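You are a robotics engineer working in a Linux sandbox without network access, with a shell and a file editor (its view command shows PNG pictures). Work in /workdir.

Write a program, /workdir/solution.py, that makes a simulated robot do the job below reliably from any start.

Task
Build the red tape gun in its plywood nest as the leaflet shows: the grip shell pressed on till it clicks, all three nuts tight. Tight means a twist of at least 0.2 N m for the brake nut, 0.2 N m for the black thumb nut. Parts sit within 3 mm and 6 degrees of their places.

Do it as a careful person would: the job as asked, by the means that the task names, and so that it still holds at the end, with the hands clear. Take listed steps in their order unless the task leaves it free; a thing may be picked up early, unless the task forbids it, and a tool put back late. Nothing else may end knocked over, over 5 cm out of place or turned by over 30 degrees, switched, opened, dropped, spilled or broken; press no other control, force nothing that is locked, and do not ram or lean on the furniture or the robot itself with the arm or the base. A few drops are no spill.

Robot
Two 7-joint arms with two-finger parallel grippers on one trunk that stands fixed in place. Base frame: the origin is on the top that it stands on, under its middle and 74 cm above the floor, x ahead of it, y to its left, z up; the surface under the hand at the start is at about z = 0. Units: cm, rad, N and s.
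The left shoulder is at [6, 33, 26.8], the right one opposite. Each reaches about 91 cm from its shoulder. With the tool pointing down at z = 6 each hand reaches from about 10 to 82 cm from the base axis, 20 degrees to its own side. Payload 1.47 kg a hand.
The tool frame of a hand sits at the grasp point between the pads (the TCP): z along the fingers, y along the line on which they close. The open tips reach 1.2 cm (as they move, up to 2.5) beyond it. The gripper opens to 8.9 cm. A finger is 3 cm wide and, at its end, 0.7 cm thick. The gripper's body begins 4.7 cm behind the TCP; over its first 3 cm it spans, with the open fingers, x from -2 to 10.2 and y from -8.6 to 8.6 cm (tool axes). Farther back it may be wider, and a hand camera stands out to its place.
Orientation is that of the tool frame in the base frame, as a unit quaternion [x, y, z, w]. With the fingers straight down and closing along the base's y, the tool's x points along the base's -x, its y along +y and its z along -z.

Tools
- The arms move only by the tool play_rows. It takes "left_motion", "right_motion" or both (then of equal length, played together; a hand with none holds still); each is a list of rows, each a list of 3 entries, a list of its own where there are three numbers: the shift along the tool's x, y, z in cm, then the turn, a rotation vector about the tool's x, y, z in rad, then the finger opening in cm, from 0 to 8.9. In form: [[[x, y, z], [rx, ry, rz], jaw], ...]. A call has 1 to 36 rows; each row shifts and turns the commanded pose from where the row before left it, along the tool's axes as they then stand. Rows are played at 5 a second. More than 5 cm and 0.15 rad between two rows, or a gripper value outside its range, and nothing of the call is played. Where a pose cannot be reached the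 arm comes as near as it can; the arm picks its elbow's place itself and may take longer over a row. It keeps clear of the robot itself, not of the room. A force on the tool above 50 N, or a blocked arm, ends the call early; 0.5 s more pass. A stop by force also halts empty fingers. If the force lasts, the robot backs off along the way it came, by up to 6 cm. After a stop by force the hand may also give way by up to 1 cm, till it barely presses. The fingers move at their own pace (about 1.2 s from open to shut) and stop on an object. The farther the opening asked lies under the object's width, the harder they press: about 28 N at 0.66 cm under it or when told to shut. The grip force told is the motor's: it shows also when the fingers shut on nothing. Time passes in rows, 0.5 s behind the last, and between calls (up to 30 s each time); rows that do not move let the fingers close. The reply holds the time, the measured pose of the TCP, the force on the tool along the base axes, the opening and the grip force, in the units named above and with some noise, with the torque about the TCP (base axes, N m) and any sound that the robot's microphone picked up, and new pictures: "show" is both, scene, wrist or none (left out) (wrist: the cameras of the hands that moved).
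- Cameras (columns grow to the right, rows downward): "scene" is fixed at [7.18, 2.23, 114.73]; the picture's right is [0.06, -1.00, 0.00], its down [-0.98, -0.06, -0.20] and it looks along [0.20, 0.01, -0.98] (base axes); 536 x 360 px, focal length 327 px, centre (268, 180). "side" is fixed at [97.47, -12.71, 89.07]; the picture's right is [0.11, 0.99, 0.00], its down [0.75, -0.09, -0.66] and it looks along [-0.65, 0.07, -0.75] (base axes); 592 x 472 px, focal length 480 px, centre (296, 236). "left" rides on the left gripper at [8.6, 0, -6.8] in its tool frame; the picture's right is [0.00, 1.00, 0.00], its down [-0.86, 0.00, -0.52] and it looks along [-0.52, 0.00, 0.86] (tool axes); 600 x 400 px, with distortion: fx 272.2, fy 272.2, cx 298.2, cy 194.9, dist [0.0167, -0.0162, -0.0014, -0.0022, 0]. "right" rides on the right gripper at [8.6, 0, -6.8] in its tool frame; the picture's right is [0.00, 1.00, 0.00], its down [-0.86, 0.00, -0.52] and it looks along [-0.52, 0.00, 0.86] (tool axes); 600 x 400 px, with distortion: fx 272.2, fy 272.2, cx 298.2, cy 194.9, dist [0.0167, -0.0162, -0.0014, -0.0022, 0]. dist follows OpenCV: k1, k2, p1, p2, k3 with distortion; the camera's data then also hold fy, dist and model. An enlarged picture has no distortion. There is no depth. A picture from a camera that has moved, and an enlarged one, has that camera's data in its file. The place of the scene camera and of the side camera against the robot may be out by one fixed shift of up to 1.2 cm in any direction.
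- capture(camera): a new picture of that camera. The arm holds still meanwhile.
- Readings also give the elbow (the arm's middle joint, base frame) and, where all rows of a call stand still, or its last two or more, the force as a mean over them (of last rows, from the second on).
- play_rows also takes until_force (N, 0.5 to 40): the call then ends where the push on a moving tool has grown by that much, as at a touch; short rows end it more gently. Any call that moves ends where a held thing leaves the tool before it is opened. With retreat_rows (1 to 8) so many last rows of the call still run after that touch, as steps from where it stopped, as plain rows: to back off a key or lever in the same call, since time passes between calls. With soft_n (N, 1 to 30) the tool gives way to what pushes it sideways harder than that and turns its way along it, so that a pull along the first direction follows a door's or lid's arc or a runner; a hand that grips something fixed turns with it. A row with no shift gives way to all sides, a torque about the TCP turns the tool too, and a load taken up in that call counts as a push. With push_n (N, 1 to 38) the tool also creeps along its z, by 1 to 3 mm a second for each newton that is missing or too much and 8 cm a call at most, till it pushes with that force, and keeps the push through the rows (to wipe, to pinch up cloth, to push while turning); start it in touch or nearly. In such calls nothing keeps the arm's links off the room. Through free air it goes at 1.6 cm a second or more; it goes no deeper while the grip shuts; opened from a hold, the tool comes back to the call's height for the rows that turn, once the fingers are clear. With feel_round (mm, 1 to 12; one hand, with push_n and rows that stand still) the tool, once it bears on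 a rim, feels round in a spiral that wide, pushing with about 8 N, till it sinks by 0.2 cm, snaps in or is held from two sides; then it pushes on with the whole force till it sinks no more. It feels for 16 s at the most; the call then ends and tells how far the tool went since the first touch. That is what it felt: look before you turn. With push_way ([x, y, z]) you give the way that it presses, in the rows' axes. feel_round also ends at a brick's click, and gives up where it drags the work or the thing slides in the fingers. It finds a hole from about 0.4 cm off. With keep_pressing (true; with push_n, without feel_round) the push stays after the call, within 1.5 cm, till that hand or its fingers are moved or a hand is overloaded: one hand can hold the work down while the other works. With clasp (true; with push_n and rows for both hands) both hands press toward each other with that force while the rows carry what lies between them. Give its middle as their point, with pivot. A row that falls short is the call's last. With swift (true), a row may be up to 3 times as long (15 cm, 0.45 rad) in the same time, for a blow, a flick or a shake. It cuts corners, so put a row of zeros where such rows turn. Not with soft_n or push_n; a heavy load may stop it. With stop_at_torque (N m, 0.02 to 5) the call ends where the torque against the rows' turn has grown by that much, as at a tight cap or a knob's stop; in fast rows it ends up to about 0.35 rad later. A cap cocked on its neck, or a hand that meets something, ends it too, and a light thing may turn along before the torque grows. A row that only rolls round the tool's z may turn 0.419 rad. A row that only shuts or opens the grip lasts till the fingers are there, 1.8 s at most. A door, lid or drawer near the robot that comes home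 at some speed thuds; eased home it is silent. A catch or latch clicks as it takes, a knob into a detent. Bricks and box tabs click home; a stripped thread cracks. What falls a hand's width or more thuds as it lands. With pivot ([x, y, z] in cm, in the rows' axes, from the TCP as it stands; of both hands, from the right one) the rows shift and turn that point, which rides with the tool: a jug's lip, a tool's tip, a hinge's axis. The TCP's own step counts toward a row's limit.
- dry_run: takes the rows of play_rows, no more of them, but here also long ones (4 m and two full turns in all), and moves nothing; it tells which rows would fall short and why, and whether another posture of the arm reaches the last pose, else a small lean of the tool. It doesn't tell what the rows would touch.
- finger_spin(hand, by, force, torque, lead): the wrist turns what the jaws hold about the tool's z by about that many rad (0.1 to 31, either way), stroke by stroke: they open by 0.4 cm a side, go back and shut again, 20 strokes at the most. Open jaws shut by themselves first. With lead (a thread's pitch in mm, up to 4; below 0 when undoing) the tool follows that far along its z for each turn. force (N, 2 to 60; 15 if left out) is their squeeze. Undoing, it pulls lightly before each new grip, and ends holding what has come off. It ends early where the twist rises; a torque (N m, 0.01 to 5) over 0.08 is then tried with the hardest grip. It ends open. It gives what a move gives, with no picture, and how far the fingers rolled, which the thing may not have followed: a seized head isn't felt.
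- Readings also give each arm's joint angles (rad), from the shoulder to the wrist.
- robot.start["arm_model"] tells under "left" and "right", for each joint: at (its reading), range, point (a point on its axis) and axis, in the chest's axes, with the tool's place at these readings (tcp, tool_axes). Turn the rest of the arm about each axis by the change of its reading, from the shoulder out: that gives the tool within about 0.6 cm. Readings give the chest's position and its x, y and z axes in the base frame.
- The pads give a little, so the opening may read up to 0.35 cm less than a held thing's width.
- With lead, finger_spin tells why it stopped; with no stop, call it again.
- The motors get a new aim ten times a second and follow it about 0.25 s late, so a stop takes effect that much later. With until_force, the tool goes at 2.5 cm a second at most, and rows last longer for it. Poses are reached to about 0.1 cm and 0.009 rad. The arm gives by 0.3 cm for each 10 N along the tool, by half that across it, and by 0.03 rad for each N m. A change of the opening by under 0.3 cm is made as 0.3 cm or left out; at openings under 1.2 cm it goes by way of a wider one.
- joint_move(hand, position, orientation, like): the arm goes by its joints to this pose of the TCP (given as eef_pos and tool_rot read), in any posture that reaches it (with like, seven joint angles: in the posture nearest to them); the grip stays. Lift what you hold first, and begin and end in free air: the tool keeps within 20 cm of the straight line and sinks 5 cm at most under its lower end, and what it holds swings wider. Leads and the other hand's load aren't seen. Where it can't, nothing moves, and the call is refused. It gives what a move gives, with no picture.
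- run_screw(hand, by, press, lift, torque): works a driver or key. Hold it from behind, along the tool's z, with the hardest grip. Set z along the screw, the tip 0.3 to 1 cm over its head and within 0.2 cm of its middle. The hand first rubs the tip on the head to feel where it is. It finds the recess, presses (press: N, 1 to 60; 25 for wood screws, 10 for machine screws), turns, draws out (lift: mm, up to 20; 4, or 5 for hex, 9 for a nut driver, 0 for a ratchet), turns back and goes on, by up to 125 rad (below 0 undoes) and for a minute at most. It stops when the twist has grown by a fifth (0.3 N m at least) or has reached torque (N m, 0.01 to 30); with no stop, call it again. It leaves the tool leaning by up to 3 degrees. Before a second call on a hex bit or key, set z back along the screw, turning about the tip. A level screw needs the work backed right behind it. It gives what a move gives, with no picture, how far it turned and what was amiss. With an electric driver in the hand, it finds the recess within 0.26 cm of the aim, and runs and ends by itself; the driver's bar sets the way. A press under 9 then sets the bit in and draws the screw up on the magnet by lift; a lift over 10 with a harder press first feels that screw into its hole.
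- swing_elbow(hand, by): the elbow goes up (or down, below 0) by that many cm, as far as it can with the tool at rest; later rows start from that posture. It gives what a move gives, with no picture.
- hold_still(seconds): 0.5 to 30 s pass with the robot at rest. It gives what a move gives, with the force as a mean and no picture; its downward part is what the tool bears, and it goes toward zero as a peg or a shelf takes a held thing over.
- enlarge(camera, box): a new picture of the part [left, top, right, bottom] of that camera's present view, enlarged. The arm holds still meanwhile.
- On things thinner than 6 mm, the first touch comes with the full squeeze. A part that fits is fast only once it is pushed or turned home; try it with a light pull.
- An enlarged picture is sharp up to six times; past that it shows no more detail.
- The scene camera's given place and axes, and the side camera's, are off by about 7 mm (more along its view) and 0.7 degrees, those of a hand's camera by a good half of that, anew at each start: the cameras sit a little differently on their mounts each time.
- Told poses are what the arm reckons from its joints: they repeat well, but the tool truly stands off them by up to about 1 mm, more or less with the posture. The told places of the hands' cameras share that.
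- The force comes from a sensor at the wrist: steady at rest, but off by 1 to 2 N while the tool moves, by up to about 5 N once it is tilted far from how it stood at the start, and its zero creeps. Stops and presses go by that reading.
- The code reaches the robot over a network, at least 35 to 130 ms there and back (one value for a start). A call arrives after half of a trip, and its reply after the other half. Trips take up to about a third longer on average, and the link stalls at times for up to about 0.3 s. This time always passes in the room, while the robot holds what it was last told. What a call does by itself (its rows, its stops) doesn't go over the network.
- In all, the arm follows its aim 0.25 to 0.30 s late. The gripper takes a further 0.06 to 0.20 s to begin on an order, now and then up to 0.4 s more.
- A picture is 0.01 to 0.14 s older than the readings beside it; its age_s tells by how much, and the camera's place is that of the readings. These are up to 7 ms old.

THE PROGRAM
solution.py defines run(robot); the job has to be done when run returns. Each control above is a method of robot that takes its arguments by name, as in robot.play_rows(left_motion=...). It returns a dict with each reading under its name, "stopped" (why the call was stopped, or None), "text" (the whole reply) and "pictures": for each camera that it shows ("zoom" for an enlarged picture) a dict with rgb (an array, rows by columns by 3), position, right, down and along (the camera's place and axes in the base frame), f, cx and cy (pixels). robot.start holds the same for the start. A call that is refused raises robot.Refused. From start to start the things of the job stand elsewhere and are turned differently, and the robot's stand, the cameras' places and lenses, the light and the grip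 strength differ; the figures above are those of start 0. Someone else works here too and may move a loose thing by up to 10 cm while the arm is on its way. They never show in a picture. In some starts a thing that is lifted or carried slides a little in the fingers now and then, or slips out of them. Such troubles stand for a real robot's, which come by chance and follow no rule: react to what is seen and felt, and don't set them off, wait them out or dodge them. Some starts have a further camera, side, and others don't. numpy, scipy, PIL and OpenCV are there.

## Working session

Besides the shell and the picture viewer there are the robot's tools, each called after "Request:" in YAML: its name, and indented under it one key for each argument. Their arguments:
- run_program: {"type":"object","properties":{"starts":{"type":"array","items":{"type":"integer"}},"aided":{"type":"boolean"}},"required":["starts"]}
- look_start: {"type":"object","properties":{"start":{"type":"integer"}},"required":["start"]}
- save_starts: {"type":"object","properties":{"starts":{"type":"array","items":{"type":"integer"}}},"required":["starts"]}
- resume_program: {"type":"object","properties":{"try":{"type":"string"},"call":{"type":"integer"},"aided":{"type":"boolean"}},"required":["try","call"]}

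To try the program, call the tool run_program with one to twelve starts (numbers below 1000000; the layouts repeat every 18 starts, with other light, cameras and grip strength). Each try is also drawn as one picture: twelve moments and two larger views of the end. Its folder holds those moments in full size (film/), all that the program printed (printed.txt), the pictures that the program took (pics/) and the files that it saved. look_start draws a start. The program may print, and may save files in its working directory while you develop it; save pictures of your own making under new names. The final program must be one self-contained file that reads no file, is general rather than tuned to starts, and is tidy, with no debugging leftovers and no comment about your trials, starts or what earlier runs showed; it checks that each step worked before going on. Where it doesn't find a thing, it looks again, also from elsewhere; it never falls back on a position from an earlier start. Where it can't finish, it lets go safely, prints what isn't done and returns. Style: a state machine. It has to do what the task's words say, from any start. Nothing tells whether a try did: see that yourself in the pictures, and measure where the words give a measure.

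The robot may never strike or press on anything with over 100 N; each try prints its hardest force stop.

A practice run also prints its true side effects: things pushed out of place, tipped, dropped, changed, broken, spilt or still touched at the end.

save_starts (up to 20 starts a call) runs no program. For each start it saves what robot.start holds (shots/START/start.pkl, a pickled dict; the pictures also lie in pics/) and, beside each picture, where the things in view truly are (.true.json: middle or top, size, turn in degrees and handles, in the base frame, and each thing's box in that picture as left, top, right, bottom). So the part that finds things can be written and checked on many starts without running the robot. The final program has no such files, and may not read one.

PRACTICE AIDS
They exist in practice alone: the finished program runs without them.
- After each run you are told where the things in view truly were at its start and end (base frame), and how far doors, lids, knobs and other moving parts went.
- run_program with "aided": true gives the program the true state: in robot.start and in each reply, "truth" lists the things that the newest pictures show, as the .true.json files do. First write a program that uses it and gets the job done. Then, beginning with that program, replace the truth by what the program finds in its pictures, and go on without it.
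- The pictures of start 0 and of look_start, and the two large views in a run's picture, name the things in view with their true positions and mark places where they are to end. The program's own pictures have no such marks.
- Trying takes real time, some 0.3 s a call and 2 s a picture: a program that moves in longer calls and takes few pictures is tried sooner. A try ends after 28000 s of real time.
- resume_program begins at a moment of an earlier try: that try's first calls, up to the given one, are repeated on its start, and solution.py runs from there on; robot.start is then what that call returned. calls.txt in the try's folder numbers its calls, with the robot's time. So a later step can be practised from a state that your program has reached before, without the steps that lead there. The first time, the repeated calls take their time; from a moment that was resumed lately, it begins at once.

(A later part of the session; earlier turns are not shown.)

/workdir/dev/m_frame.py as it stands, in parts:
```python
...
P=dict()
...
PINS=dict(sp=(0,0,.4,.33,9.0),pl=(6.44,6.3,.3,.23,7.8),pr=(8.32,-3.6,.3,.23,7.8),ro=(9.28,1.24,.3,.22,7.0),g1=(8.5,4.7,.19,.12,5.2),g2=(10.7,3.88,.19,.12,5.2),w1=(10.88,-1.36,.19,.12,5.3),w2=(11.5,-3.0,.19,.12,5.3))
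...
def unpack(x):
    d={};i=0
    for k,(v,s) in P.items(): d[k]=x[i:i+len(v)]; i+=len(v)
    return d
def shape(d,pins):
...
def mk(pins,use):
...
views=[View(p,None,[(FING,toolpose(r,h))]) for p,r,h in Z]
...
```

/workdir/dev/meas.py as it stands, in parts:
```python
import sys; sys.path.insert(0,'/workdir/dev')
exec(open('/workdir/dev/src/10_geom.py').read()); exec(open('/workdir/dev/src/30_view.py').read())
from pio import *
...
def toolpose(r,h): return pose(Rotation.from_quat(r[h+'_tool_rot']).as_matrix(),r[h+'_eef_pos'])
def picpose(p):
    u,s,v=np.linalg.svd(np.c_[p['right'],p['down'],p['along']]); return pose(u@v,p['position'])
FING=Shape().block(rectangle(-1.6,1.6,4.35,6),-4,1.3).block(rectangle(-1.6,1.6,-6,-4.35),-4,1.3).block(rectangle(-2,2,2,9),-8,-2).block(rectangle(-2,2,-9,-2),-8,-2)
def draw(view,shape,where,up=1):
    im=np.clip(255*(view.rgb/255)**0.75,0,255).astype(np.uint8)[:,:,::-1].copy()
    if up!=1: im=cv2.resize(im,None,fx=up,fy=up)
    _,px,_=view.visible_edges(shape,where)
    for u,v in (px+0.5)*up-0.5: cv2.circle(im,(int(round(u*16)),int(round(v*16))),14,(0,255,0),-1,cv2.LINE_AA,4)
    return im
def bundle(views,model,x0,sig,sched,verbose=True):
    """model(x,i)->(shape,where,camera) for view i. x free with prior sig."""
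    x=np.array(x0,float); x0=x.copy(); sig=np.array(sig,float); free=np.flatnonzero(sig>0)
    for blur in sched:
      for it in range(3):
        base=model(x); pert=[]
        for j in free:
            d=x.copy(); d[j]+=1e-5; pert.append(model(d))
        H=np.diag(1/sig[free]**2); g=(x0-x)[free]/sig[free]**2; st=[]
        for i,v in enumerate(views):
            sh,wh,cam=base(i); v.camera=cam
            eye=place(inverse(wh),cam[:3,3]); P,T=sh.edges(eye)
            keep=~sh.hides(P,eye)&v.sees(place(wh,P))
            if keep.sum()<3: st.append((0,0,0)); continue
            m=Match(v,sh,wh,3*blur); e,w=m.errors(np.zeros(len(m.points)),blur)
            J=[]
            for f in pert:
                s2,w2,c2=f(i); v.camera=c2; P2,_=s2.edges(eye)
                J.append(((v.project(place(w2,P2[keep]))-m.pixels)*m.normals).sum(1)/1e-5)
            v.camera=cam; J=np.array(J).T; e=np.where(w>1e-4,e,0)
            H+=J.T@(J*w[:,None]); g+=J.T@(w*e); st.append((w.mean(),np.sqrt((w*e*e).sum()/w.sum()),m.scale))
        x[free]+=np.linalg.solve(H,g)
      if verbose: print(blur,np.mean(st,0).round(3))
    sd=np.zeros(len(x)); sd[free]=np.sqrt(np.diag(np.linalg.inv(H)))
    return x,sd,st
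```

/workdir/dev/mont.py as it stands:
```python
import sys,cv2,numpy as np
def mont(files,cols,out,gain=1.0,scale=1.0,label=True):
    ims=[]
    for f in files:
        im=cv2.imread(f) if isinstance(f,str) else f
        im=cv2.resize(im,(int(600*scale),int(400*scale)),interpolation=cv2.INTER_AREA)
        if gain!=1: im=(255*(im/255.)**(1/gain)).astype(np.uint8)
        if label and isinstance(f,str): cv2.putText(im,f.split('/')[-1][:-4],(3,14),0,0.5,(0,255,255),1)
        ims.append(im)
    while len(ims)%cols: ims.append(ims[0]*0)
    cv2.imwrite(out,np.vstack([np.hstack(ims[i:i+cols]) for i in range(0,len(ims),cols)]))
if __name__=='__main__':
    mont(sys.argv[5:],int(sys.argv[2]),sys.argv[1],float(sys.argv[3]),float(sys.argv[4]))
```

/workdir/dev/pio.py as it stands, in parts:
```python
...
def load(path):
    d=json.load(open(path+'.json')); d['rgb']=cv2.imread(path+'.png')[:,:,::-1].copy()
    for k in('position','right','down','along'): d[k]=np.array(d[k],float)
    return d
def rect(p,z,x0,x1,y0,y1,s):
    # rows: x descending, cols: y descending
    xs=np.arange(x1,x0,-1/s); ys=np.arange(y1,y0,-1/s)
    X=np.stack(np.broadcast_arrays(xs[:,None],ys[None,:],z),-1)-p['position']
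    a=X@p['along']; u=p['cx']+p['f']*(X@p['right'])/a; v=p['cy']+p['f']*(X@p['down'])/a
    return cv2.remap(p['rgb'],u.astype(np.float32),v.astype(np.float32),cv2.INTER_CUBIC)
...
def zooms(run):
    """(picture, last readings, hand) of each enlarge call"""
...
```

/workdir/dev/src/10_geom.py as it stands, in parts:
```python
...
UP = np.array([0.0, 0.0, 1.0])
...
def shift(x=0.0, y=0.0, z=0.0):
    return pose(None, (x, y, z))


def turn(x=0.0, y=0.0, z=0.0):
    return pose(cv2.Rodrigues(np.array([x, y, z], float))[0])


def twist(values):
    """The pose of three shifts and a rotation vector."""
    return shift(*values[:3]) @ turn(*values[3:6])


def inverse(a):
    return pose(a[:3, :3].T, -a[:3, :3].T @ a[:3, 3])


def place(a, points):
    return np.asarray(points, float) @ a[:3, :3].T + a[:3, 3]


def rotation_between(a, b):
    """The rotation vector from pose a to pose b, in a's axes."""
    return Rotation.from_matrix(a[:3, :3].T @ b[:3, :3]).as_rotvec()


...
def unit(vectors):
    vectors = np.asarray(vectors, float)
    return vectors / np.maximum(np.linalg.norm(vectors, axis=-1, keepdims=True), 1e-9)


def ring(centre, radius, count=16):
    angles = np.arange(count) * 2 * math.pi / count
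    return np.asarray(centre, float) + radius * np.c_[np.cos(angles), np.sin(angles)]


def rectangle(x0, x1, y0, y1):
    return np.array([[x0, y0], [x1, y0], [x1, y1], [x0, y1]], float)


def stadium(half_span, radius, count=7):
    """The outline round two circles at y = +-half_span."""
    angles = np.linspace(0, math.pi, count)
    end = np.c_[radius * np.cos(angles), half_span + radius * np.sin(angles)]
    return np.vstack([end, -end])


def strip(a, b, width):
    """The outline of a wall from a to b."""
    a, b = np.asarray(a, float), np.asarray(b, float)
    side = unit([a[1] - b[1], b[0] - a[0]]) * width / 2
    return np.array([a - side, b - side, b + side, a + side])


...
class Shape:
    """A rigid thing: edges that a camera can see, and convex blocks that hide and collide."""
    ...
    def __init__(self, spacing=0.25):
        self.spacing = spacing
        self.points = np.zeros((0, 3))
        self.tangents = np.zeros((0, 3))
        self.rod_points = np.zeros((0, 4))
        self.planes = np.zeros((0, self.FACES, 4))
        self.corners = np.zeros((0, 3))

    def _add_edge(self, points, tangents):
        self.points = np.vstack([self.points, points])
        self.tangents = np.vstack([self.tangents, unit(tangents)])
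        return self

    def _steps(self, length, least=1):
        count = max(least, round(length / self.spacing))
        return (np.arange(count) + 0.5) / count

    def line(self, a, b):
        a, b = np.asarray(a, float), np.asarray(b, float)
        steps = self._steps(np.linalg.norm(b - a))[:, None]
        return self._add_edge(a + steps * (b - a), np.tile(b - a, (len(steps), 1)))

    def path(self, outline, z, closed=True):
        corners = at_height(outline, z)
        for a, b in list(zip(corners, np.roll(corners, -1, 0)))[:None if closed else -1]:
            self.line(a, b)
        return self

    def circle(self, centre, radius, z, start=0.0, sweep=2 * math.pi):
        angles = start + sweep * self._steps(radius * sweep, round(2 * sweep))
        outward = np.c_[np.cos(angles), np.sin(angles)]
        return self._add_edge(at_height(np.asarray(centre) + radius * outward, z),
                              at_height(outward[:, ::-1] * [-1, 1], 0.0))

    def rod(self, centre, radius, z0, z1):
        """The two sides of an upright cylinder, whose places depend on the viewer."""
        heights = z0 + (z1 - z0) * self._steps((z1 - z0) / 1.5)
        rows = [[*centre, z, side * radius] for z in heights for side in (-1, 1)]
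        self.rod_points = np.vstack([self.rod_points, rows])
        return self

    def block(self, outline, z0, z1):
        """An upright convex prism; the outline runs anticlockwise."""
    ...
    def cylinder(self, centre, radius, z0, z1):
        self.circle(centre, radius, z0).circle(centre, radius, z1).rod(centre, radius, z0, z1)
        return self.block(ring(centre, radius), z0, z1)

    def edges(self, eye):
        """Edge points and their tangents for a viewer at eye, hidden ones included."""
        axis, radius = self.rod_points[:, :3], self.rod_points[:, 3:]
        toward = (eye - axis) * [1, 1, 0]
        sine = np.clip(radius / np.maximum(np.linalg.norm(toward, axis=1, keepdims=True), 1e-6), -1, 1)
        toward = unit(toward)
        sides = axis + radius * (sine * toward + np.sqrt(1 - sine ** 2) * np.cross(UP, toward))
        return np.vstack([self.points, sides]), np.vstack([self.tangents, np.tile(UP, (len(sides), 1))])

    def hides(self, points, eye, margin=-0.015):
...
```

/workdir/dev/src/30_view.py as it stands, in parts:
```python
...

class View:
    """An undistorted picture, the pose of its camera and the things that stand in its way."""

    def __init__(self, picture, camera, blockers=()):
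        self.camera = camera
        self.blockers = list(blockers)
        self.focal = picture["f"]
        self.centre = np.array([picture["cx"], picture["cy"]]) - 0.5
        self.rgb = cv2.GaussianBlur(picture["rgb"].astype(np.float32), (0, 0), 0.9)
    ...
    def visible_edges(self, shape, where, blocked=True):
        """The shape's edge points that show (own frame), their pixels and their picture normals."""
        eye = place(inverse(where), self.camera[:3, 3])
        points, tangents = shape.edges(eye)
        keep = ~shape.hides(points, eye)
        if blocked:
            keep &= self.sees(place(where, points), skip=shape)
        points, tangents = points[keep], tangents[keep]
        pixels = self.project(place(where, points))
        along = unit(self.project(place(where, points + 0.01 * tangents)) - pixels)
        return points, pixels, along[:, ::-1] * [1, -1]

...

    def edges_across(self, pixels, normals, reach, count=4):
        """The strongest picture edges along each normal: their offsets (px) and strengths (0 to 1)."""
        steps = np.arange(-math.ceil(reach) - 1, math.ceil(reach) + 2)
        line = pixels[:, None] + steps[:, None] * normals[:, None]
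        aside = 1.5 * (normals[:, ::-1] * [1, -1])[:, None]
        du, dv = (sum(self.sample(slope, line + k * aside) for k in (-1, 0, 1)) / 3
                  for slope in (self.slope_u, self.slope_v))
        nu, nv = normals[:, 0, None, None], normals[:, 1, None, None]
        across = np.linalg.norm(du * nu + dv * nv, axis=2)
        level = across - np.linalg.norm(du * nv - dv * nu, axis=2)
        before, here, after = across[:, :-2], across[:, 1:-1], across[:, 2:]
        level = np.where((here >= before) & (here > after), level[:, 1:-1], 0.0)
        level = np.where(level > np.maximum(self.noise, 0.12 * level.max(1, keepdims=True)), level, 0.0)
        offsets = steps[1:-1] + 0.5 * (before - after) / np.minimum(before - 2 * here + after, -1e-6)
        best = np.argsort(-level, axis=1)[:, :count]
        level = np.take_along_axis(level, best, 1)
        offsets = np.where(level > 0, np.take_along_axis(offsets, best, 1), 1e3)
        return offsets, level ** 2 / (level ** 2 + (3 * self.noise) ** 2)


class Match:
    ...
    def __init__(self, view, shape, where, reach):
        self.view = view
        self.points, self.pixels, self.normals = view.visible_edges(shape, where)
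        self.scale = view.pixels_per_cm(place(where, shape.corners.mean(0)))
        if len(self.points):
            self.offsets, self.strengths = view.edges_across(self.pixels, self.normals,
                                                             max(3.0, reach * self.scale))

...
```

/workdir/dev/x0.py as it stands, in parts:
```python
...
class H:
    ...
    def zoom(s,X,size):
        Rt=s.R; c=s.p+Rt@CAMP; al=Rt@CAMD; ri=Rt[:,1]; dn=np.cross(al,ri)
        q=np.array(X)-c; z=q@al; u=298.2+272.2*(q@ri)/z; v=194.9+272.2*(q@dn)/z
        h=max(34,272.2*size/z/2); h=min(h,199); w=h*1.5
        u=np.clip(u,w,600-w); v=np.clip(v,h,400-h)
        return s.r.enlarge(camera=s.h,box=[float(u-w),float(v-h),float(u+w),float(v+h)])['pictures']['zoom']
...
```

View /workdir/pics/m.png

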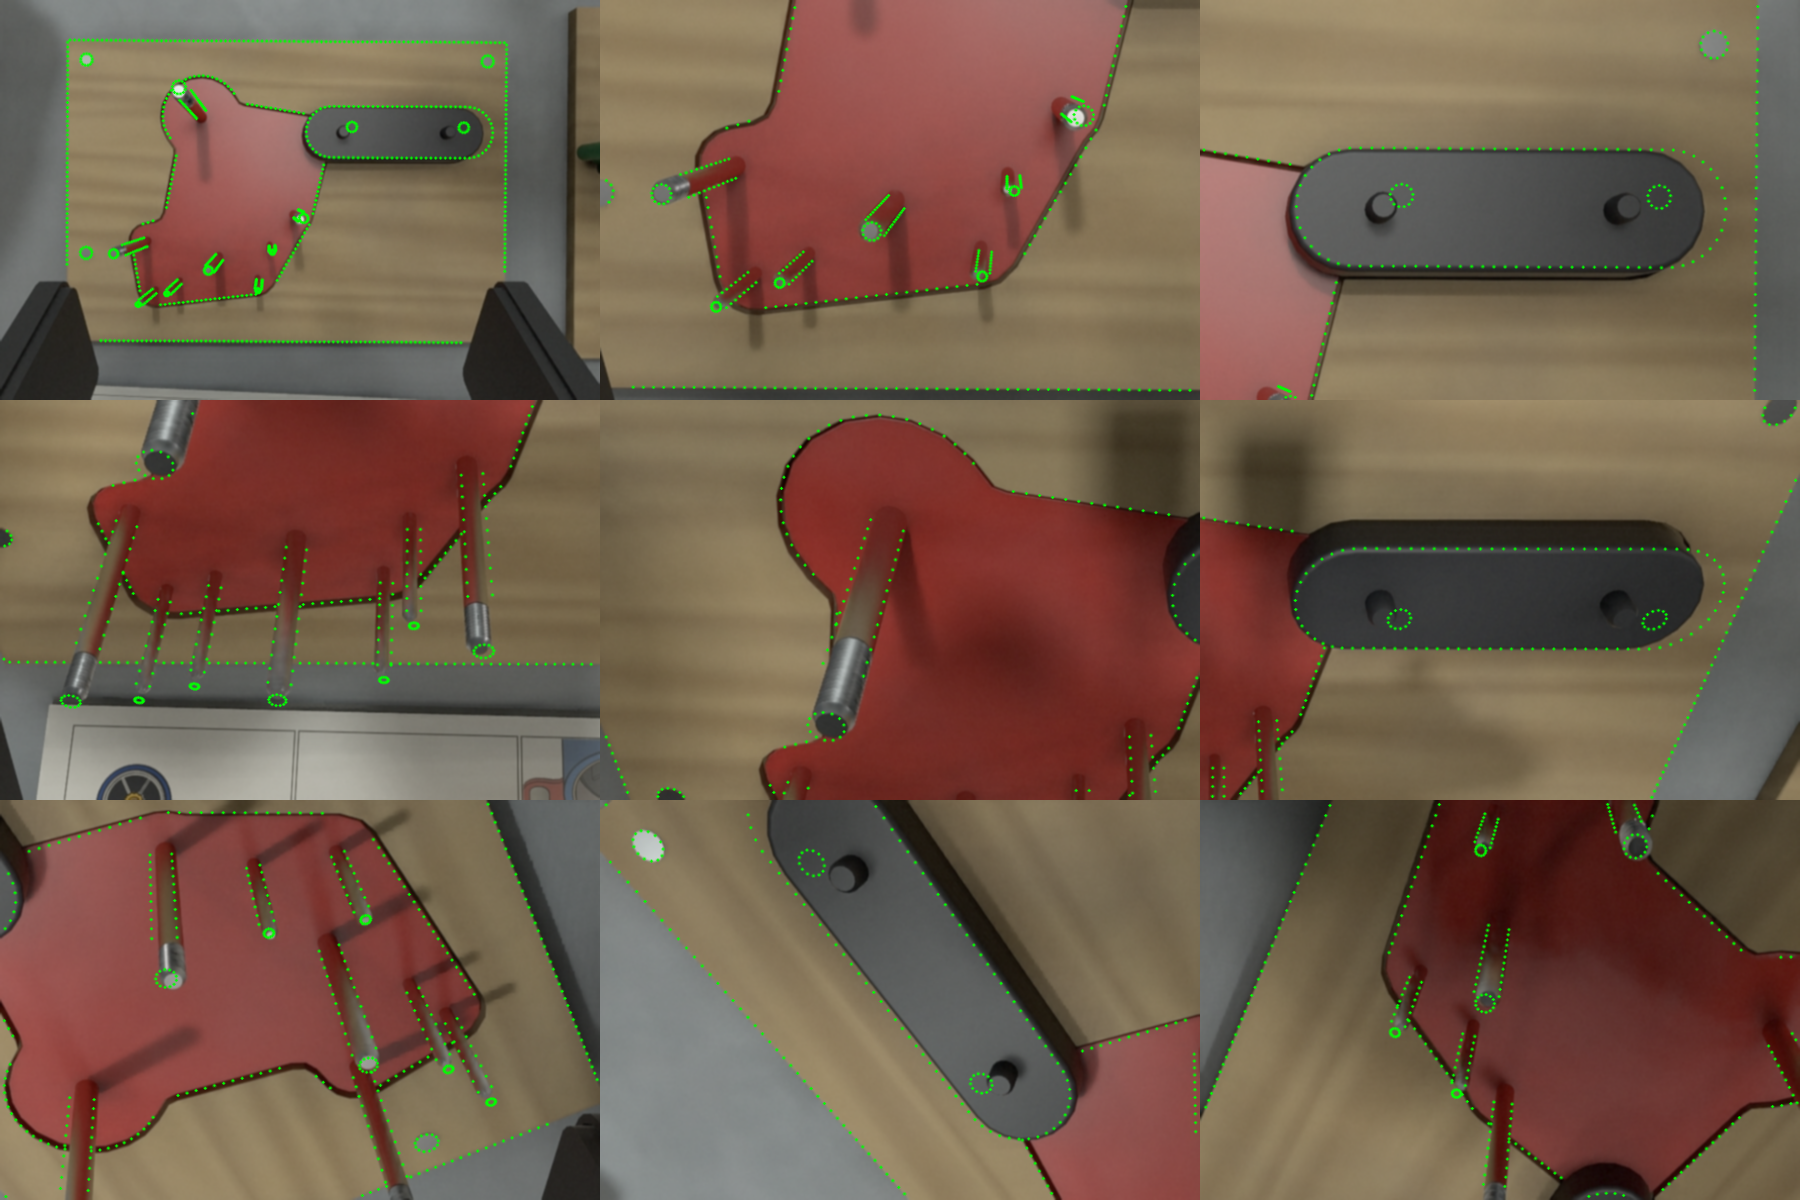

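```bash
cd /workdir; cat > dev/m_frame2.py <<'E'
from m_frame import *
x=np.load('dev/xf.npy'); d=unpack(x)
d['grip'][:]=[1.27,12.4,4.1,1.62,2.6]; d['studs'][:]=[1.27,9.1,1.27,15.7,.3,3.4]
for k in PINS:
    d[k][:2]*=0.985; d[k][4]-=0.12; d[k][3]-=0.03
sig=np.concatenate([s for v,s in P.values()])
x,sd,st=bundle(views,mk(1,'tool'),x,sig,[.08,.05,.03,.02])
x1=x.copy()
for (k,v),s in zip(unpack(x).items(),unpack(sd).values()): print(k,v.round(3))
np.save('dev/xf2.npy',x)
from mont import mont
f=mk(1,'tool')(x); ims=[]
for i in (3,5,7,13,15,21):
    s,w,c=f(i); views[i].camera=c; ims.append(draw(views[i],s,w))
mont(ims,3,'pics/m.png')
x,sd,st=bundle(views,mk(1,'cam'),x,sig,[.1,.05,.03,.02])
for (k,v),s in zip(unpack(x).items(),unpack(sd).values()): print(k,v.round(3))
E
time python3 dev/m_frame2.py 2>&1 | sed 's/e-0/e-/g'
```

```text
0.08 [ 0.664  0.884 30.794]
0.05 [ 0.608  0.676 30.703]
0.03 [ 0.556  0.515 30.65 ]
0.02 [ 0.566  0.464 30.643]
pose [ 2.6541e+01 -1.2736e+01  2.6000e-1  1.0000e-3 -0.0000e+00  1.0000e-2]
poseL [-0.076  0.16  -0.225 -0.001  0.    -0.023]
Dr [-0.361  0.378  0.369 -0.002  0.003 -0.011]
Dl [ 0.694  0.008 -0.547  0.003 -0.002  0.019]
nest [-4.966 14.781 -8.882 20.242]
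screw [ 9.004 -7.589 -3.669 -7.597 -3.691 18.942  0.388  1.29 ]
seg [-0.117 -0.242 -0.133 -0.108 -0.173 -0.16  -0.049 -0.07   0.202  0.131
 -0.066 -0.103 -0.038  0.03 ]
arc [0.    0.    2.676]
zf [1.2]
grip [ 1.154 12.493  4.098  1.6    2.451]
studs [ 1.201  9.185  1.21  15.749  0.3    3.341]
sp [0.    0.    0.392 0.306 8.826]
pl [6.402 6.179 0.287 0.204 7.719]
pr [ 8.21  -3.603  0.295  0.194  7.755]
ro [9.198 1.184 0.297 0.193 6.834]
g1 [8.398 4.584 0.185 0.095 5.039]
g2 [10.595  3.778  0.194  0.095  5.038]
w1 [10.798 -1.401  0.195  0.091  5.035]
w2 [11.392 -2.997  0.184  0.099  5.06 ]
pp [0.083 0.203]
0.1 [ 0.787  0.814 30.709]
0.05 [ 0.718  0.54  30.76 ]
0.03 [ 0.636  0.453 30.763]
0.02 [ 0.613  0.431 30.759]
pose [ 2.6572e+01 -1.2596e+01  2.9200e-1  2.0000e-3  1.0000e-3  3.0000e-3]
poseL [-0.09   0.001 -0.2   -0.    -0.002 -0.01 ]
Dr [-0.295  0.37   0.511 -0.001  0.001 -0.005]
Dl [ 0.668  0.039 -0.574  0.003 -0.001  0.013]
nest [-4.976 14.699 -8.843 20.182]
screw [ 8.933 -7.544 -3.688 -7.569 -3.703 18.883  0.386  1.284]
seg [-0.125 -0.263 -0.176 -0.149 -0.225 -0.237  0.105 -0.197  0.241  0.181
 -0.074 -0.113 -0.014  0.056]
arc [0.    0.    2.695]
zf [1.2]
grip [ 1.121 12.45   4.068  1.593  2.448]
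studs [ 1.189  9.142  1.184 15.69   0.284  3.33 ]
sp [0.    0.    0.389 0.295 8.814]
pl [6.358 6.157 0.296 0.197 7.716]
pr [ 8.152 -3.585  0.293  0.197  7.742]
ro [9.144 1.193 0.296 0.193 6.832]
g1 [8.346 4.573 0.197 0.096 5.034]
g2 [10.533  3.776  0.198  0.096  5.034]
w1 [10.734 -1.387  0.197  0.096  5.044]
w2 [11.33  -2.982  0.197  0.101  5.027]
pp [0.032 0.238]
real	0m35.634s
user	1m3.734s
sys	0m1.859s
```

```bash
cd /workdir
cat > dev/m_frame3.py <<'E'
exec(open('/workdir/dev/meas.py').read())
Z=zooms('runs/009_start9')[:48]
views=[View(p,None,[(FING,toolpose(r,h))]) for p,r,h in Z]
PINS=[(0,0,.4,9.0),(6.4,6.2,.3,7.9),(8.2,-3.6,.3,7.9),(9.2,1.2,.3,7.0),(8.4,4.6,.2,5.2),(10.6,3.8,.2,5.2),(10.8,-1.4,.2,5.2),(11.4,-3,.2,5.2)]
x=np.load('dev/xf2.npy')
W=twist(x[:6])@shift(z=-0.18); WL=twist(x[:6])@twist(x[6:12])@shift(z=-0.18); D=dict(right=x[12:18],left=x[18:24])
def core():
    s=Shape(0.2013)
    for px,py,r,z in PINS:
        s.circle((px,py),r-.1,z).rod((px,py),r,1.3,z-.3 if z<7.5 else z-1.6).block(ring((px,py),r),1.2,z-.1)
    s.block(stadium(4.1,1.7)+[1.2,12.5],1.2,2.55)
    for y in (9.2,15.8): s.circle((1.2,y),.3,3.5)
    s.path(rectangle(-4.966,14.781,-8.882,20.242),1.38)
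    for c in ((9.0,-7.59),(-3.68,-7.59),(-3.68,18.94)): s.circle(c,.39,1.47)
    return s
s=core()
# one free camera per station
st_ids=sorted({r['t'] for p,r,h in Z}); cams={}
for t in st_ids:
    idx=[i for i,(p,r,h) in enumerate(Z) if r['t']==t]; p,r,h=Z[idx[0]]
    C0=inverse(W if h=='right' else WL)@toolpose(r,h)@MOUNT@twist(D[h])
    xx,sd,st=bundle([views[i] for i in idx],lambda x:(lambda i:(s,np.eye(4),C0@twist(x))),np.zeros(6),[.1]*3+[.005]*3,[.04,.02,.015],False)
    cams[t]=C0@twist(xx)
    for i in idx: views[i].camera=cams[t]
import pickle; pickle.dump([v.camera for v in views],open('dev/cams9.pkl','wb'))
from scipy.optimize import least_squares
for hand in('right','left'):
  for use in('tool','cam'):
    S=[(cams[t],)+next((toolpose(r,h)@MOUNT if use=='tool' else picpose(p),) for p,r,h in Z if r['t']==t) for t in st_ids if next(h for p,r,h in Z if r['t']==t)==hand]
    def res(x):
        o=[]
        for C,T in S:
            A=twist(x[:6])@C; B=T@twist(x[6:]); q=np.array([6,2,4.]); 
            o+=list(place(B@inverse(C),q)-place(twist(x[:6]),q))+list(rotation_between(A,B)*10)
        return np.array(o)
    r=least_squares(res,np.r_[26.5,-12.7,np.zeros(10)]); print(hand,use,r.x.round(4).tolist(),r.fun.reshape(-1,6).std(0).round(3))
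a=[]
for i in (0,1,3):
    C=views[i].camera; p=dict(Z[i][0],position=C[:3,3],right=C[:3,0],down=C[:3,1],along=C[:3,2]); p['cx']-=.5;p['cy']-=.5
    a.append(rect(p,1.2,-4,14,-6,10,60))
m=a[1].sum(2,keepdims=True)>0
im=np.clip(np.where(m,a[1],a[0])[:,:,::-1]*1.4,0,255).astype(np.uint8).copy()
for k in range(-4,15):
    for j in range(-6,11): cv2.circle(im,((10-j)*60,(14-k)*60),2,(0,255,0) if j and k else (255,255,0),-1)
cv2.imwrite('pics/m.png',im)
E
time python3 dev/m_frame3.py
```

```text
right tool [26.5013, -12.7111, 0.0542, 0.002, 0.0009, 0.0019, -0.2869, 0.3418, 0.3831, -0.0017, 0.0002, -0.0035] [0.012 0.02  0.014 0.009 0.007 0.007]
right cam [26.5115, -12.5952, 0.0982, 0.003, 0.0016, -0.0004, -0.2596, 0.3134, 0.4116, -0.0021, -0.0008, -0.0014] [0.019 0.018 0.019 0.005 0.007 0.005]
left tool [26.5067, -12.6218, -0.0332, 0.0019, -0.0006, -0.0064, 0.6475, 0.0345, -0.6684, 0.0033, -0.0007, 0.0126] [0.022 0.022 0.019 0.013 0.007 0.01 ]
left cam [26.4478, -12.6235, -0.1054, 0.0031, -0.0001, -0.0042, 0.6404, 0.0124, -0.6732, 0.0028, -0.0003, 0.0105] [0.017 0.014 0.017 0.005 0.006 0.007]
real	0m4.193s
user	0m3.668s
sys	0m0.619s
```

View /workdir/pics/m.png

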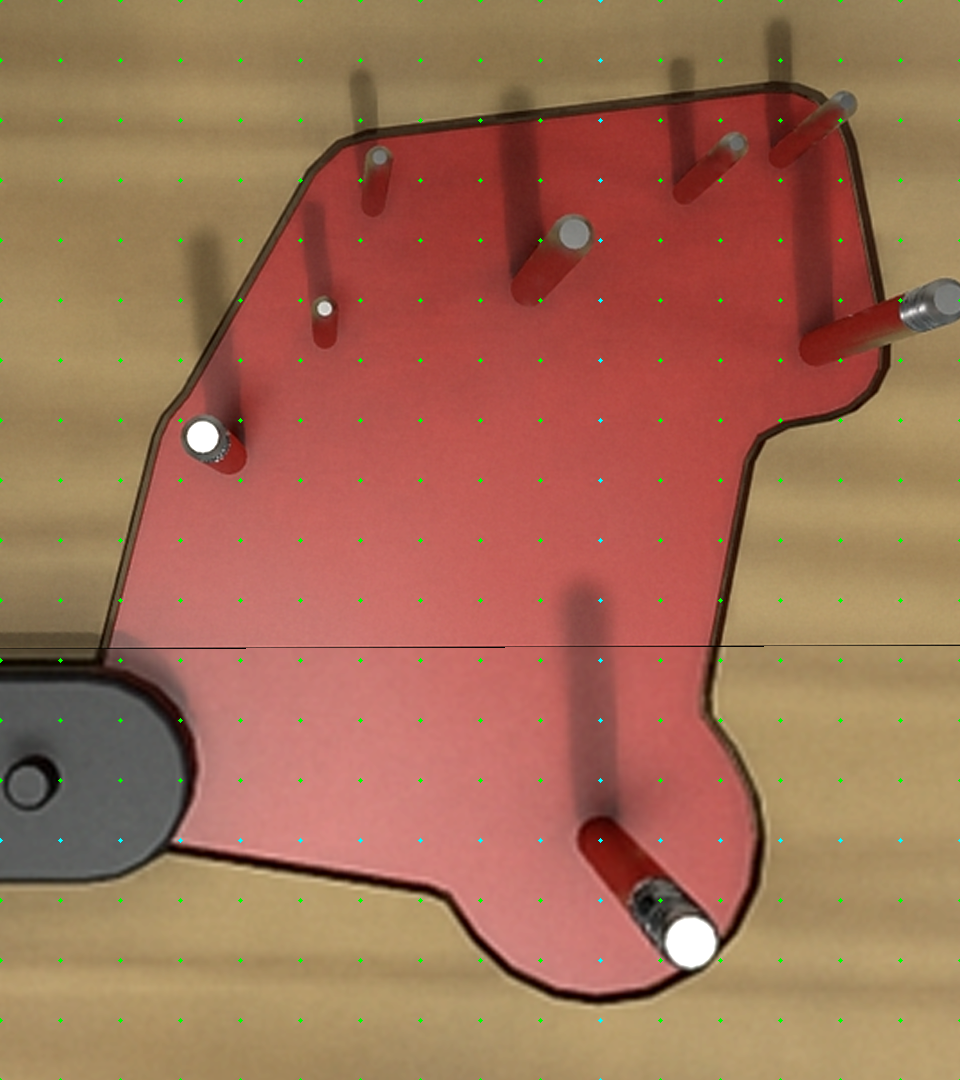

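```bash
cd /workdir; python3 - <<'E'
s=open('dev/src/10_geom.py').read()
s=s.replace("""        self.tangents = np.zeros((0, 3))
""","""        self.tangents = np.zeros((0, 3))
        self.red = np.zeros(0, bool)
""")
s=s.replace("""        self.tangents = np.vstack([self.tangents, unit(tangents)])
        return self
""","""        self.tangents = np.vstack([self.tangents, unit(tangents)])
        self.red = np.r_[self.red, np.zeros(len(points), bool)]
        return self

    def mark_red(self):
        \"\"\"The edges so far run anticlockwise round a red face.\"\"\"
        self.red[:] = True
        return self
""")
s=s.replace('''        """Edge points and their tangents for a viewer at eye, hidden ones included."""''','''        """Edge points, tangents and red marks for a viewer at eye, hidden ones included."""''')
s=s.replace("""        return np.vstack([self.points, sides]), np.vstack([self.tangents, np.tile(UP, (len(sides), 1))])
""","""        return (np.vstack([self.points, sides]), np.vstack([self.tangents, np.tile(UP, (len(sides), 1))]),
                np.r_[self.red, np.zeros(len(sides), bool)])
""")
open('dev/src/10_geom.py','w').write(s)
s=open('dev/src/30_view.py').read()
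s=s.replace("points, tangents = shape.edges(eye)","points, tangents, red = shape.edges(eye)")
s=s.replace("return points, pixels, along[:, ::-1] * [1, -1]","return points, pixels, along[:, ::-1] * [1, -1], red[keep]")
s=s.replace('''"""The shape's edge points that show (own frame), their pixels and their picture normals."""''','''"""The shape's edge points that show (own frame), their pixels, picture normals and red marks."""''')
s=s.replace("def edges_across(self, pixels, normals, reach, count=4):","def edges_across(self, pixels, normals, red, reach, count=4):")
s=s.replace("""        across = np.linalg.norm(du * nu + dv * nv, axis=2)
        level = across - np.linalg.norm(du * nv - dv * nu, axis=2)
""","""        rise = du * nu + dv * nv
        across = np.linalg.norm(rise, axis=2)
        level = across - np.linalg.norm(du * nv - dv * nu, axis=2)
        across[red] = level[red] = rise[red] @ REDNESS
""")
s=s.replace("""class View:""","""REDNESS = np.array([1.0, -1.5, 0.5])


class View:""")
s=s.replace("self.points, self.pixels, self.normals = view.visible_edges(shape, where)","self.points, self.pixels, self.normals, red = view.visible_edges(shape, where)")
s=s.replace("view.edges_across(self.pixels, self.normals,\n","view.edges_across(self.pixels, self.normals, red,\n")
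open('dev/src/30_view.py','w').write(s)
s=open('dev/meas.py').read()
s=s.replace("_,px,_=view","_,px,_,_=view").replace("P,T=sh.edges","P,T,_=sh.edges").replace("P2,_=s2.edges","P2,_,_=s2.edges")
s+='''
class Params:
    def __init__(s): s.P={}
    def add(s,n,v,sg):
        v=np.atleast_1d(v).astype(float).ravel(); s.P[n]=(v,np.broadcast_to(sg,v.shape).astype(float))
    def unpack(s,x):
        d={};i=0
        for k,(v,_) in s.P.items(): d[k]=x[i:i+len(v)]; i+=len(v)
        return d
    def x0(s): return np.concatenate([v for v,_ in s.P.values()])
    def sig(s,only=None): return np.concatenate([g*(only is None or k in only) for k,(v,g) in s.P.items()])
    def show(s,x):
        for k,v in s.unpack(x).items(): print(' ',k,v.round(3).tolist())
'''
open('dev/meas.py','w').write(s)
E
cat > dev/m_frame4.py <<'E'
exec(open('/workdir/dev/meas.py').read())
import pickle
Z=zooms('runs/009_start9')[:48]; cams=pickle.load(open('dev/cams9.pkl','rb'))
views=[View(p,c,[(FING,inverse(MOUNT) if 0 else c@inverse(MOUNT))]) for (p,r,h),c in zip(Z,cams)]
PINS=[(0,0,.4,9.0),(6.4,6.2,.3,7.9),(8.2,-3.6,.3,7.9),(9.2,1.2,.3,7.0),(8.4,4.6,.2,5.2),(10.6,3.8,.2,5.2),(10.8,-1.4,.2,5.2),(11.4,-3,.2,5.2)]
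O=np.array([(3.0,8.17),(6.75,7.28),(7.42,6.8),(10.97,4.8),(11.47,4.33),(11.65,3.83),(12.45,-3.08),(12.25,-3.7),(11.67,-4.05),(8.25,-4.68),(7.63,-4.57),(7.23,-4.13),(6.87,-2.75),(6.3,-2.37),(2.08,-1.7)])[::-1]
P=Params(); P.add('O',O,.03); P.add('O2',[(-0.03,7.08),(-0.8,2.53)],.03); P.add('r',2.57,.1); P.add('zf',1.2,.1); P.add('grip',[1.2,12.5,4.1,1.6,2.6],.1)
P.add('nest',[-4.966,14.781,-8.882,20.242,1.38],.1); P.add('h',[p[3] for p in PINS],.1); P.add('st',[1.2,9.2,1.2,15.8,.3,3.5],.1)
P.add('xy',[p[:2] for p in PINS],.1)
def model(x):
    d=P.unpack(x); s=Shape(.2013); z=d['zf'][0]
    s.path(d['O'].reshape(-1,2),z,False).path(d['O2'].reshape(-1,2),z,False).circle((0,0),d['r'][0],z,1.95,3.55).mark_red()
    for a,b in zip(O[:-1],O[1:]):
        n=unit([b[1]-a[1],a[0]-b[0]]); s.block(strip(a+n*.3,b+n*.3,.36),1.0,1.4)
    gx,gy,hs,r,z=d['grip']
    s.line([gx-r,gy-hs,z],[gx-r,gy+hs,z]).line([gx+r,gy-hs,z],[gx+r,gy+hs,z]).circle((gx,gy+hs),r,z,0,math.pi).circle((gx,gy-hs),r,z,math.pi,math.pi)
    s.block(stadium(hs,r)+[gx,gy],1.2,z)
    t=d['st']; s.circle(t[:2],t[4],t[5]).circle(t[2:4],t[4],t[5])
    for (_,_,r,z0),z,c in zip(PINS,d['h'],d['xy'].reshape(-1,2)):
        s.circle(c,r-.1,z).rod(c,r,1.3,z0-.3 if z0<7.5 else z0-1.6).block(ring(c,r),1.2,z-.1)
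    s.path(rectangle(*d['nest'][:4]),d['nest'][4])
    return lambda i:(s,np.eye(4),cams[i])
x,sd,st=bundle(views,model,P.x0(),P.sig(),[.04,.02]); P.show(x)
print(P.unpack(x)['O'].reshape(-1,2).round(2).tolist())
# parts seen by the left hand
Z=zooms('runs/009_start9'); D=twist([0.6404,0.0124,-0.6732,0.0028,-0.0003,0.0105]); W=twist([26.4478-26.5,0,-0.1054,0,0,0])
from mont import mont
ims=[]
for i,c,z in ((48,(30.5,15.2),6.0),(53,(28.6,38.8),5.0)):
    p=Z[i][0]; C=inverse(W)@picpose(p)@D; q=dict(p,position=C[:3,3],right=C[:3,0],down=C[:3,1],along=C[:3,2],cx=p['cx']-.5,cy=p['cy']-.5)
    im=np.clip(rect(q,z,c[0]-4,c[0]+4,c[1]-4,c[1]+4,80)[:,:,::-1]*1.5,0,255).astype(np.uint8).copy()
    for k in range(9):
        for j in range(9): cv2.circle(im,(j*80,k*80),2,(0,0,255),-1)
    ims.append(im)
cv2.imwrite('pics/m.png',np.hstack(ims))
E
time python3 dev/m_frame4.py
```

```text
0.04 [ 0.796  0.33  29.937]
0.02 [ 0.762  0.285 29.936]
  O [2.095, -1.621, 6.325, -2.399, 6.858, -2.715, 7.224, -4.113, 7.643, -4.547, 8.264, -4.701, 11.689, -4.057, 12.255, -3.681, 12.508, -3.079, 11.696, 3.848, 11.523, 4.354, 11.014, 4.822, 7.461, 6.849, 6.809, 7.312, 3.023, 8.263]
  O2 [-0.07, 7.086, -0.805, 2.531]
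  r [2.571]
  zf [1.187]
  grip [1.18, 12.538, 4.141, 1.559, 2.581]
  nest [-4.969, 14.783, -8.881, 20.247, 1.379]
  h [8.998, 7.89, 7.896, 6.999, 5.193, 5.193, 5.2, 5.2]
  st [1.208, 9.188, 1.207, 15.776, 0.287, 3.476]
  xy [0.009, 0.003, 6.401, 6.195, 8.2, -3.597, 9.198, 1.201, 8.398, 4.596, 10.597, 3.797, 10.798, -1.397, 11.399, -2.999]
[[2.09, -1.62], [6.33, -2.4], [6.86, -2.72], [7.22, -4.11], [7.64, -4.55], [8.26, -4.7], [11.69, -4.06], [12.26, -3.68], [12.51, -3.08], [11.7, 3.85], [11.52, 4.35], [11.01, 4.82], [7.46, 6.85], [6.81, 7.31], [3.02, 8.26]]
real	0m13.159s
user	0m19.888s
sys	0m2.719s
```

View /workdir/pics/m.png

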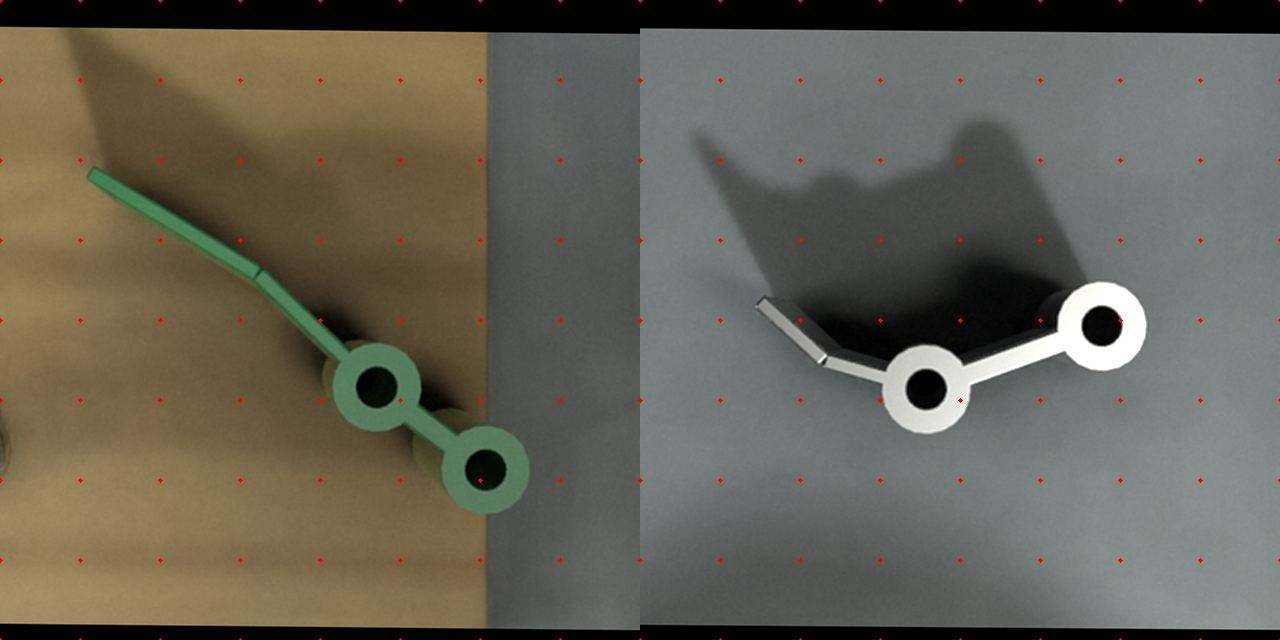

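```bash
cd /workdir; cat > dev/src/20_frame.py <<'E'


# ---------------------------------------------------------------- the frame and its nest
# The frame's axes: the origin is on the table under the spindle, y runs along the grip, z is up.

FRAME_TOP = 1.2
NEST_TOP = 1.4
NEST_OUTLINE = rectangle(-4.97, 14.78, -8.88, 20.25)
GRIP_MIDDLE, GRIP_TOP = (1.2, 12.5), 2.6
SPINDLE, SPINDLE_TOP = (0.0, 0.0), 9.0
POSTS, POST_TOP = ((6.4, 6.2), (8.2, -3.6)), 7.9
ROLLER_PIN, ROLLER_PIN_TOP = (9.2, 1.2), 7.0
GUIDE_PINS, WIPER_PINS, THIN_PIN_TOP = ((8.4, 4.6), (10.6, 3.8)), ((10.8, -1.4), (11.4, -3.0)), 5.2
FRAME_OUTLINE = np.array([
    [2.09, -1.62], [6.33, -2.4], [6.86, -2.72], [7.22, -4.11], [7.64, -4.55], [8.26, -4.7], [11.69, -4.06],
    [12.26, -3.68], [12.51, -3.08], [11.7, 3.85], [11.52, 4.35], [11.01, 4.82], [7.46, 6.85], [6.81, 7.31],
    [3.02, 8.26]])


def frame_shape():
    shape = Shape(0.2)
    shape.path(FRAME_OUTLINE, FRAME_TOP, closed=False).line((-0.07, 7.09, FRAME_TOP), (-0.8, 2.53, FRAME_TOP))
    shape.circle(SPINDLE, 2.57, FRAME_TOP, 1.95, 3.55).mark_red()
    for a, b in zip(FRAME_OUTLINE[:-1], FRAME_OUTLINE[1:]):
        beside = 0.3 * unit([b[1] - a[1], a[0] - b[0]])
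        shape.block(strip(a + beside, b + beside, 0.36), 1.0, NEST_TOP)
    shape.path(stadium(4.13, 1.57, 13) + GRIP_MIDDLE, GRIP_TOP)
    shape.block(stadium(4.1, 1.6) + GRIP_MIDDLE, FRAME_TOP, GRIP_TOP)
    for along in (-3.3, 3.3):
        stud = np.add(GRIP_MIDDLE, (0, along))
        shape.circle(stud, 0.29, 3.48).block(ring(stud, 0.35, 8), GRIP_TOP, 3.4)
    pins = [(SPINDLE, 0.4, SPINDLE_TOP), (ROLLER_PIN, 0.3, ROLLER_PIN_TOP)]
    pins += [(post, 0.3, POST_TOP) for post in POSTS]
    pins += [(pin, 0.2, THIN_PIN_TOP) for pin in GUIDE_PINS + WIPER_PINS]
    for centre, radius, top in pins:
        shape.circle(centre, radius - 0.1, top).rod(centre, radius, FRAME_TOP + 0.2, top - 0.3)
        shape.block(ring(centre, radius, 8), FRAME_TOP, top - 0.1)
    return shape


def nest_shape():
    shape = Shape(0.5).path(NEST_OUTLINE, NEST_TOP - 0.02)
    for screw in ((9.0, -7.59), (-3.68, -7.59), (-3.68, 18.94)):
        shape.circle(screw, 0.39, NEST_TOP + 0.07)
    return shape.block(NEST_OUTLINE, 0.0, FRAME_TOP - 0.1)
E
cat > dev/m_parts.py <<'E'
exec(open('/workdir/dev/meas.py').read()); exec(open('/workdir/dev/src/20_frame.py').read())
import glob
from mont import mont
Z=[load(f[:-4]) for f in sorted(glob.glob('runs/005_start0/pics/*zoom.png'))]
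views=[View(p,None,[(FING,picpose(p)@inverse(MOUNT))]) for p in Z]; F=frame_shape()
def model(x): return lambda i:(F,twist(x[:6]),picpose(Z[i])@twist(x[6:]))
x,sd,st=bundle(views,model,[31.4,-17.4,0,0,0,0]+[0]*6,[1,1,.3,.01,.01,.05]+[.4]*3+[.01]*3,[.4,.2,.1,.05,.02]); print(x.round(4))
D=twist(x[6:]); Wz=x[2]; W=twist([x[0],x[1],x[2],x[3],x[4],0])@shift(-x[0],-x[1],0)
def V(n):
    p=load(f'runs/006_start0/pics/{n:03d}_zoom'); C=picpose(p)@D
    return View(p,C,[(FING,picpose(p)@inverse(MOUNT))])
def grid(v,z,c,half,s):
    C=v.camera; q=dict(rgb=v.rgb.astype(np.uint8),f=v.focal,position=C[:3,3],right=C[:3,0],down=C[:3,1],along=C[:3,2],cx=v.centre[0],cy=v.centre[1])
    im=np.clip(rect(q,z+Wz,c[0]-half,c[0]+half,c[1]-half,c[1]+half,s)[:,:,::-1]*1.5,0,255).astype(np.uint8).copy()
    for k in range(2*half+1):
        for j in range(2*half+1): cv2.circle(im,(j*s,k*s),2,(255,0,0),-1)
    return im
ims=[]
def fit(name,ns,P,build,sched=(.15,.08,.04,.02)):
    vs=[V(n) for n in ns]; cams=[v.camera for v in vs]
    def model(x):
        d=P.unpack(x); s=build(d); w=shift(d['p'][0],d['p'][1],Wz+d['p'][2])@turn(z=d['p'][3])
        return lambda i:(s,w,cams[i])
    x,sd,st=bundle(vs,model,P.x0(),P.sig(),sched,False); print(name,np.round(st,2).tolist()); P.show(x)
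    for i,v in list(enumerate(vs))[:2]:
        s,w,c=model(x)(i); v.camera=c; ims.append(draw(v,s,w))
if __name__=='__main__':
    P=Params(); P.add('p',[18.5,-22.3,0,0],[.3,.3,0,0]); P.add('fl',[4.3,.3],.1); P.add('rim',[3.7,3.5,3.0],.3); P.add('boss',[1.1,.45,4.0],.1)
    fit('hub',(4,9),P,lambda d:Shape(.2013).cylinder((0,0),d['fl'][0],0,d['fl'][1]).circle((0,0),d['rim'][0],d['rim'][2]).circle((0,0),d['rim'][1],d['rim'][2]).rod((0,0),d['rim'][0],.3,2.8).block(ring((0,0),d['rim'][0]),.3,d['rim'][2]).circle((0,0),d['boss'][0],d['boss'][2]).circle((0,0),d['boss'][1],d['boss'][2]).block(ring((0,0),d['boss'][0]),.3,d['boss'][2]),(.08,.04,.02))
    P=Params(); P.add('p',[25.2,-52.4,0,0],[.3,.3,0.1,0]); P.add('r',[4.65,4.05,3.82,4.8],.1)
    fit('roll',(13,16,20),P,lambda d:Shape(.2013).cylinder((0,0),d['r'][0],0,d['r'][3]).circle((0,0),d['r'][1],d['r'][3]).circle((0,0),d['r'][2],d['r'][3]))
    P=Params(); P.add('p',[27.6,-35.7,0,np.radians(-155+90)],[.3,.3,0.0,.05]); P.add('r',[4.1,1.7,1.7,1.6,1.75],.1)
    fit('shell',(23,28),P,lambda d:Shape(.2013).path(stadium(d['r'][0],d['r'][1],13),0).path(stadium(d['r'][0],d['r'][3],13),d['r'][4]).block(stadium(d['r'][0],d['r'][1]),0,d['r'][4]-.15))
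    P=Params(); P.add('p',[51,-50.6,0,0],[.3,.3,0.1,0]); P.add('r',[.4,.72,1.5],.1)
    fit('brake',(47,51,55),P,lambda d:Shape(.1013).circle((0,0),d['r'][0],d['r'][2]).circle((0,0),d['r'][1],d['r'][2]).block(ring((0,0),1.2),0,1.4))
    mont(ims,4,'pics/m.png',scale=.75)
    cv2.imwrite('pics/m2.png',np.hstack([grid(V(31),1.5,(42,-35.4),7,60),grid(V(42),1.5,(15.7,-45.7),2,210)]))
E
time python3 dev/m_parts.py
```

```text
0.4 [ 0.682  3.779 29.52 ]
0.2 [ 0.714  1.722 29.74 ]
0.1 [ 0.755  0.832 29.776]
0.05 [ 0.716  0.47  29.771]
0.02 [ 0.644  0.395 29.766]
[ 3.15792e+01 -1.77747e+01  1.45200e-01  6.00000e-04  2.80000e-03
  6.90000e-03 -2.67400e-01  3.05400e-01  3.00900e-01  8.00000e-04
 -5.10000e-03 -3.20000e-03]
hub [[0.65, 0.41, 31.8], [0.47, 0.49, 32.14]]
  p [18.564, -22.344, 0.0, 0.0]
  fl [4.311, 0.115]
  rim [3.651, 3.518, 2.929]
  boss [1.1, 0.456, 3.936]
roll [[0.77, 0.35, 30.59], [0.71, 0.35, 30.56], [0.52, 0.52, 30.6]]
  p [25.312, -52.415, -0.033, 0.0]
  r [4.58, 4.009, 3.801, 4.785]
shell [[0.83, 0.25, 24.67], [0.65, 0.24, 24.7]]
  p [27.625, -35.673, 0.0, -1.129]
  r [4.09, 1.671, 1.7, 1.562, 1.752]
brake [[0.84, 0.28, 74.45], [0.93, 0.25, 71.96], [0.44, 0.9, 72.06]]
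  p [51.067, -50.615, -0.014, 0.0]
  r [0.431, 0.745, 1.486]
real	0m8.988s
user	0m6.663s
sys	0m2.079s
```

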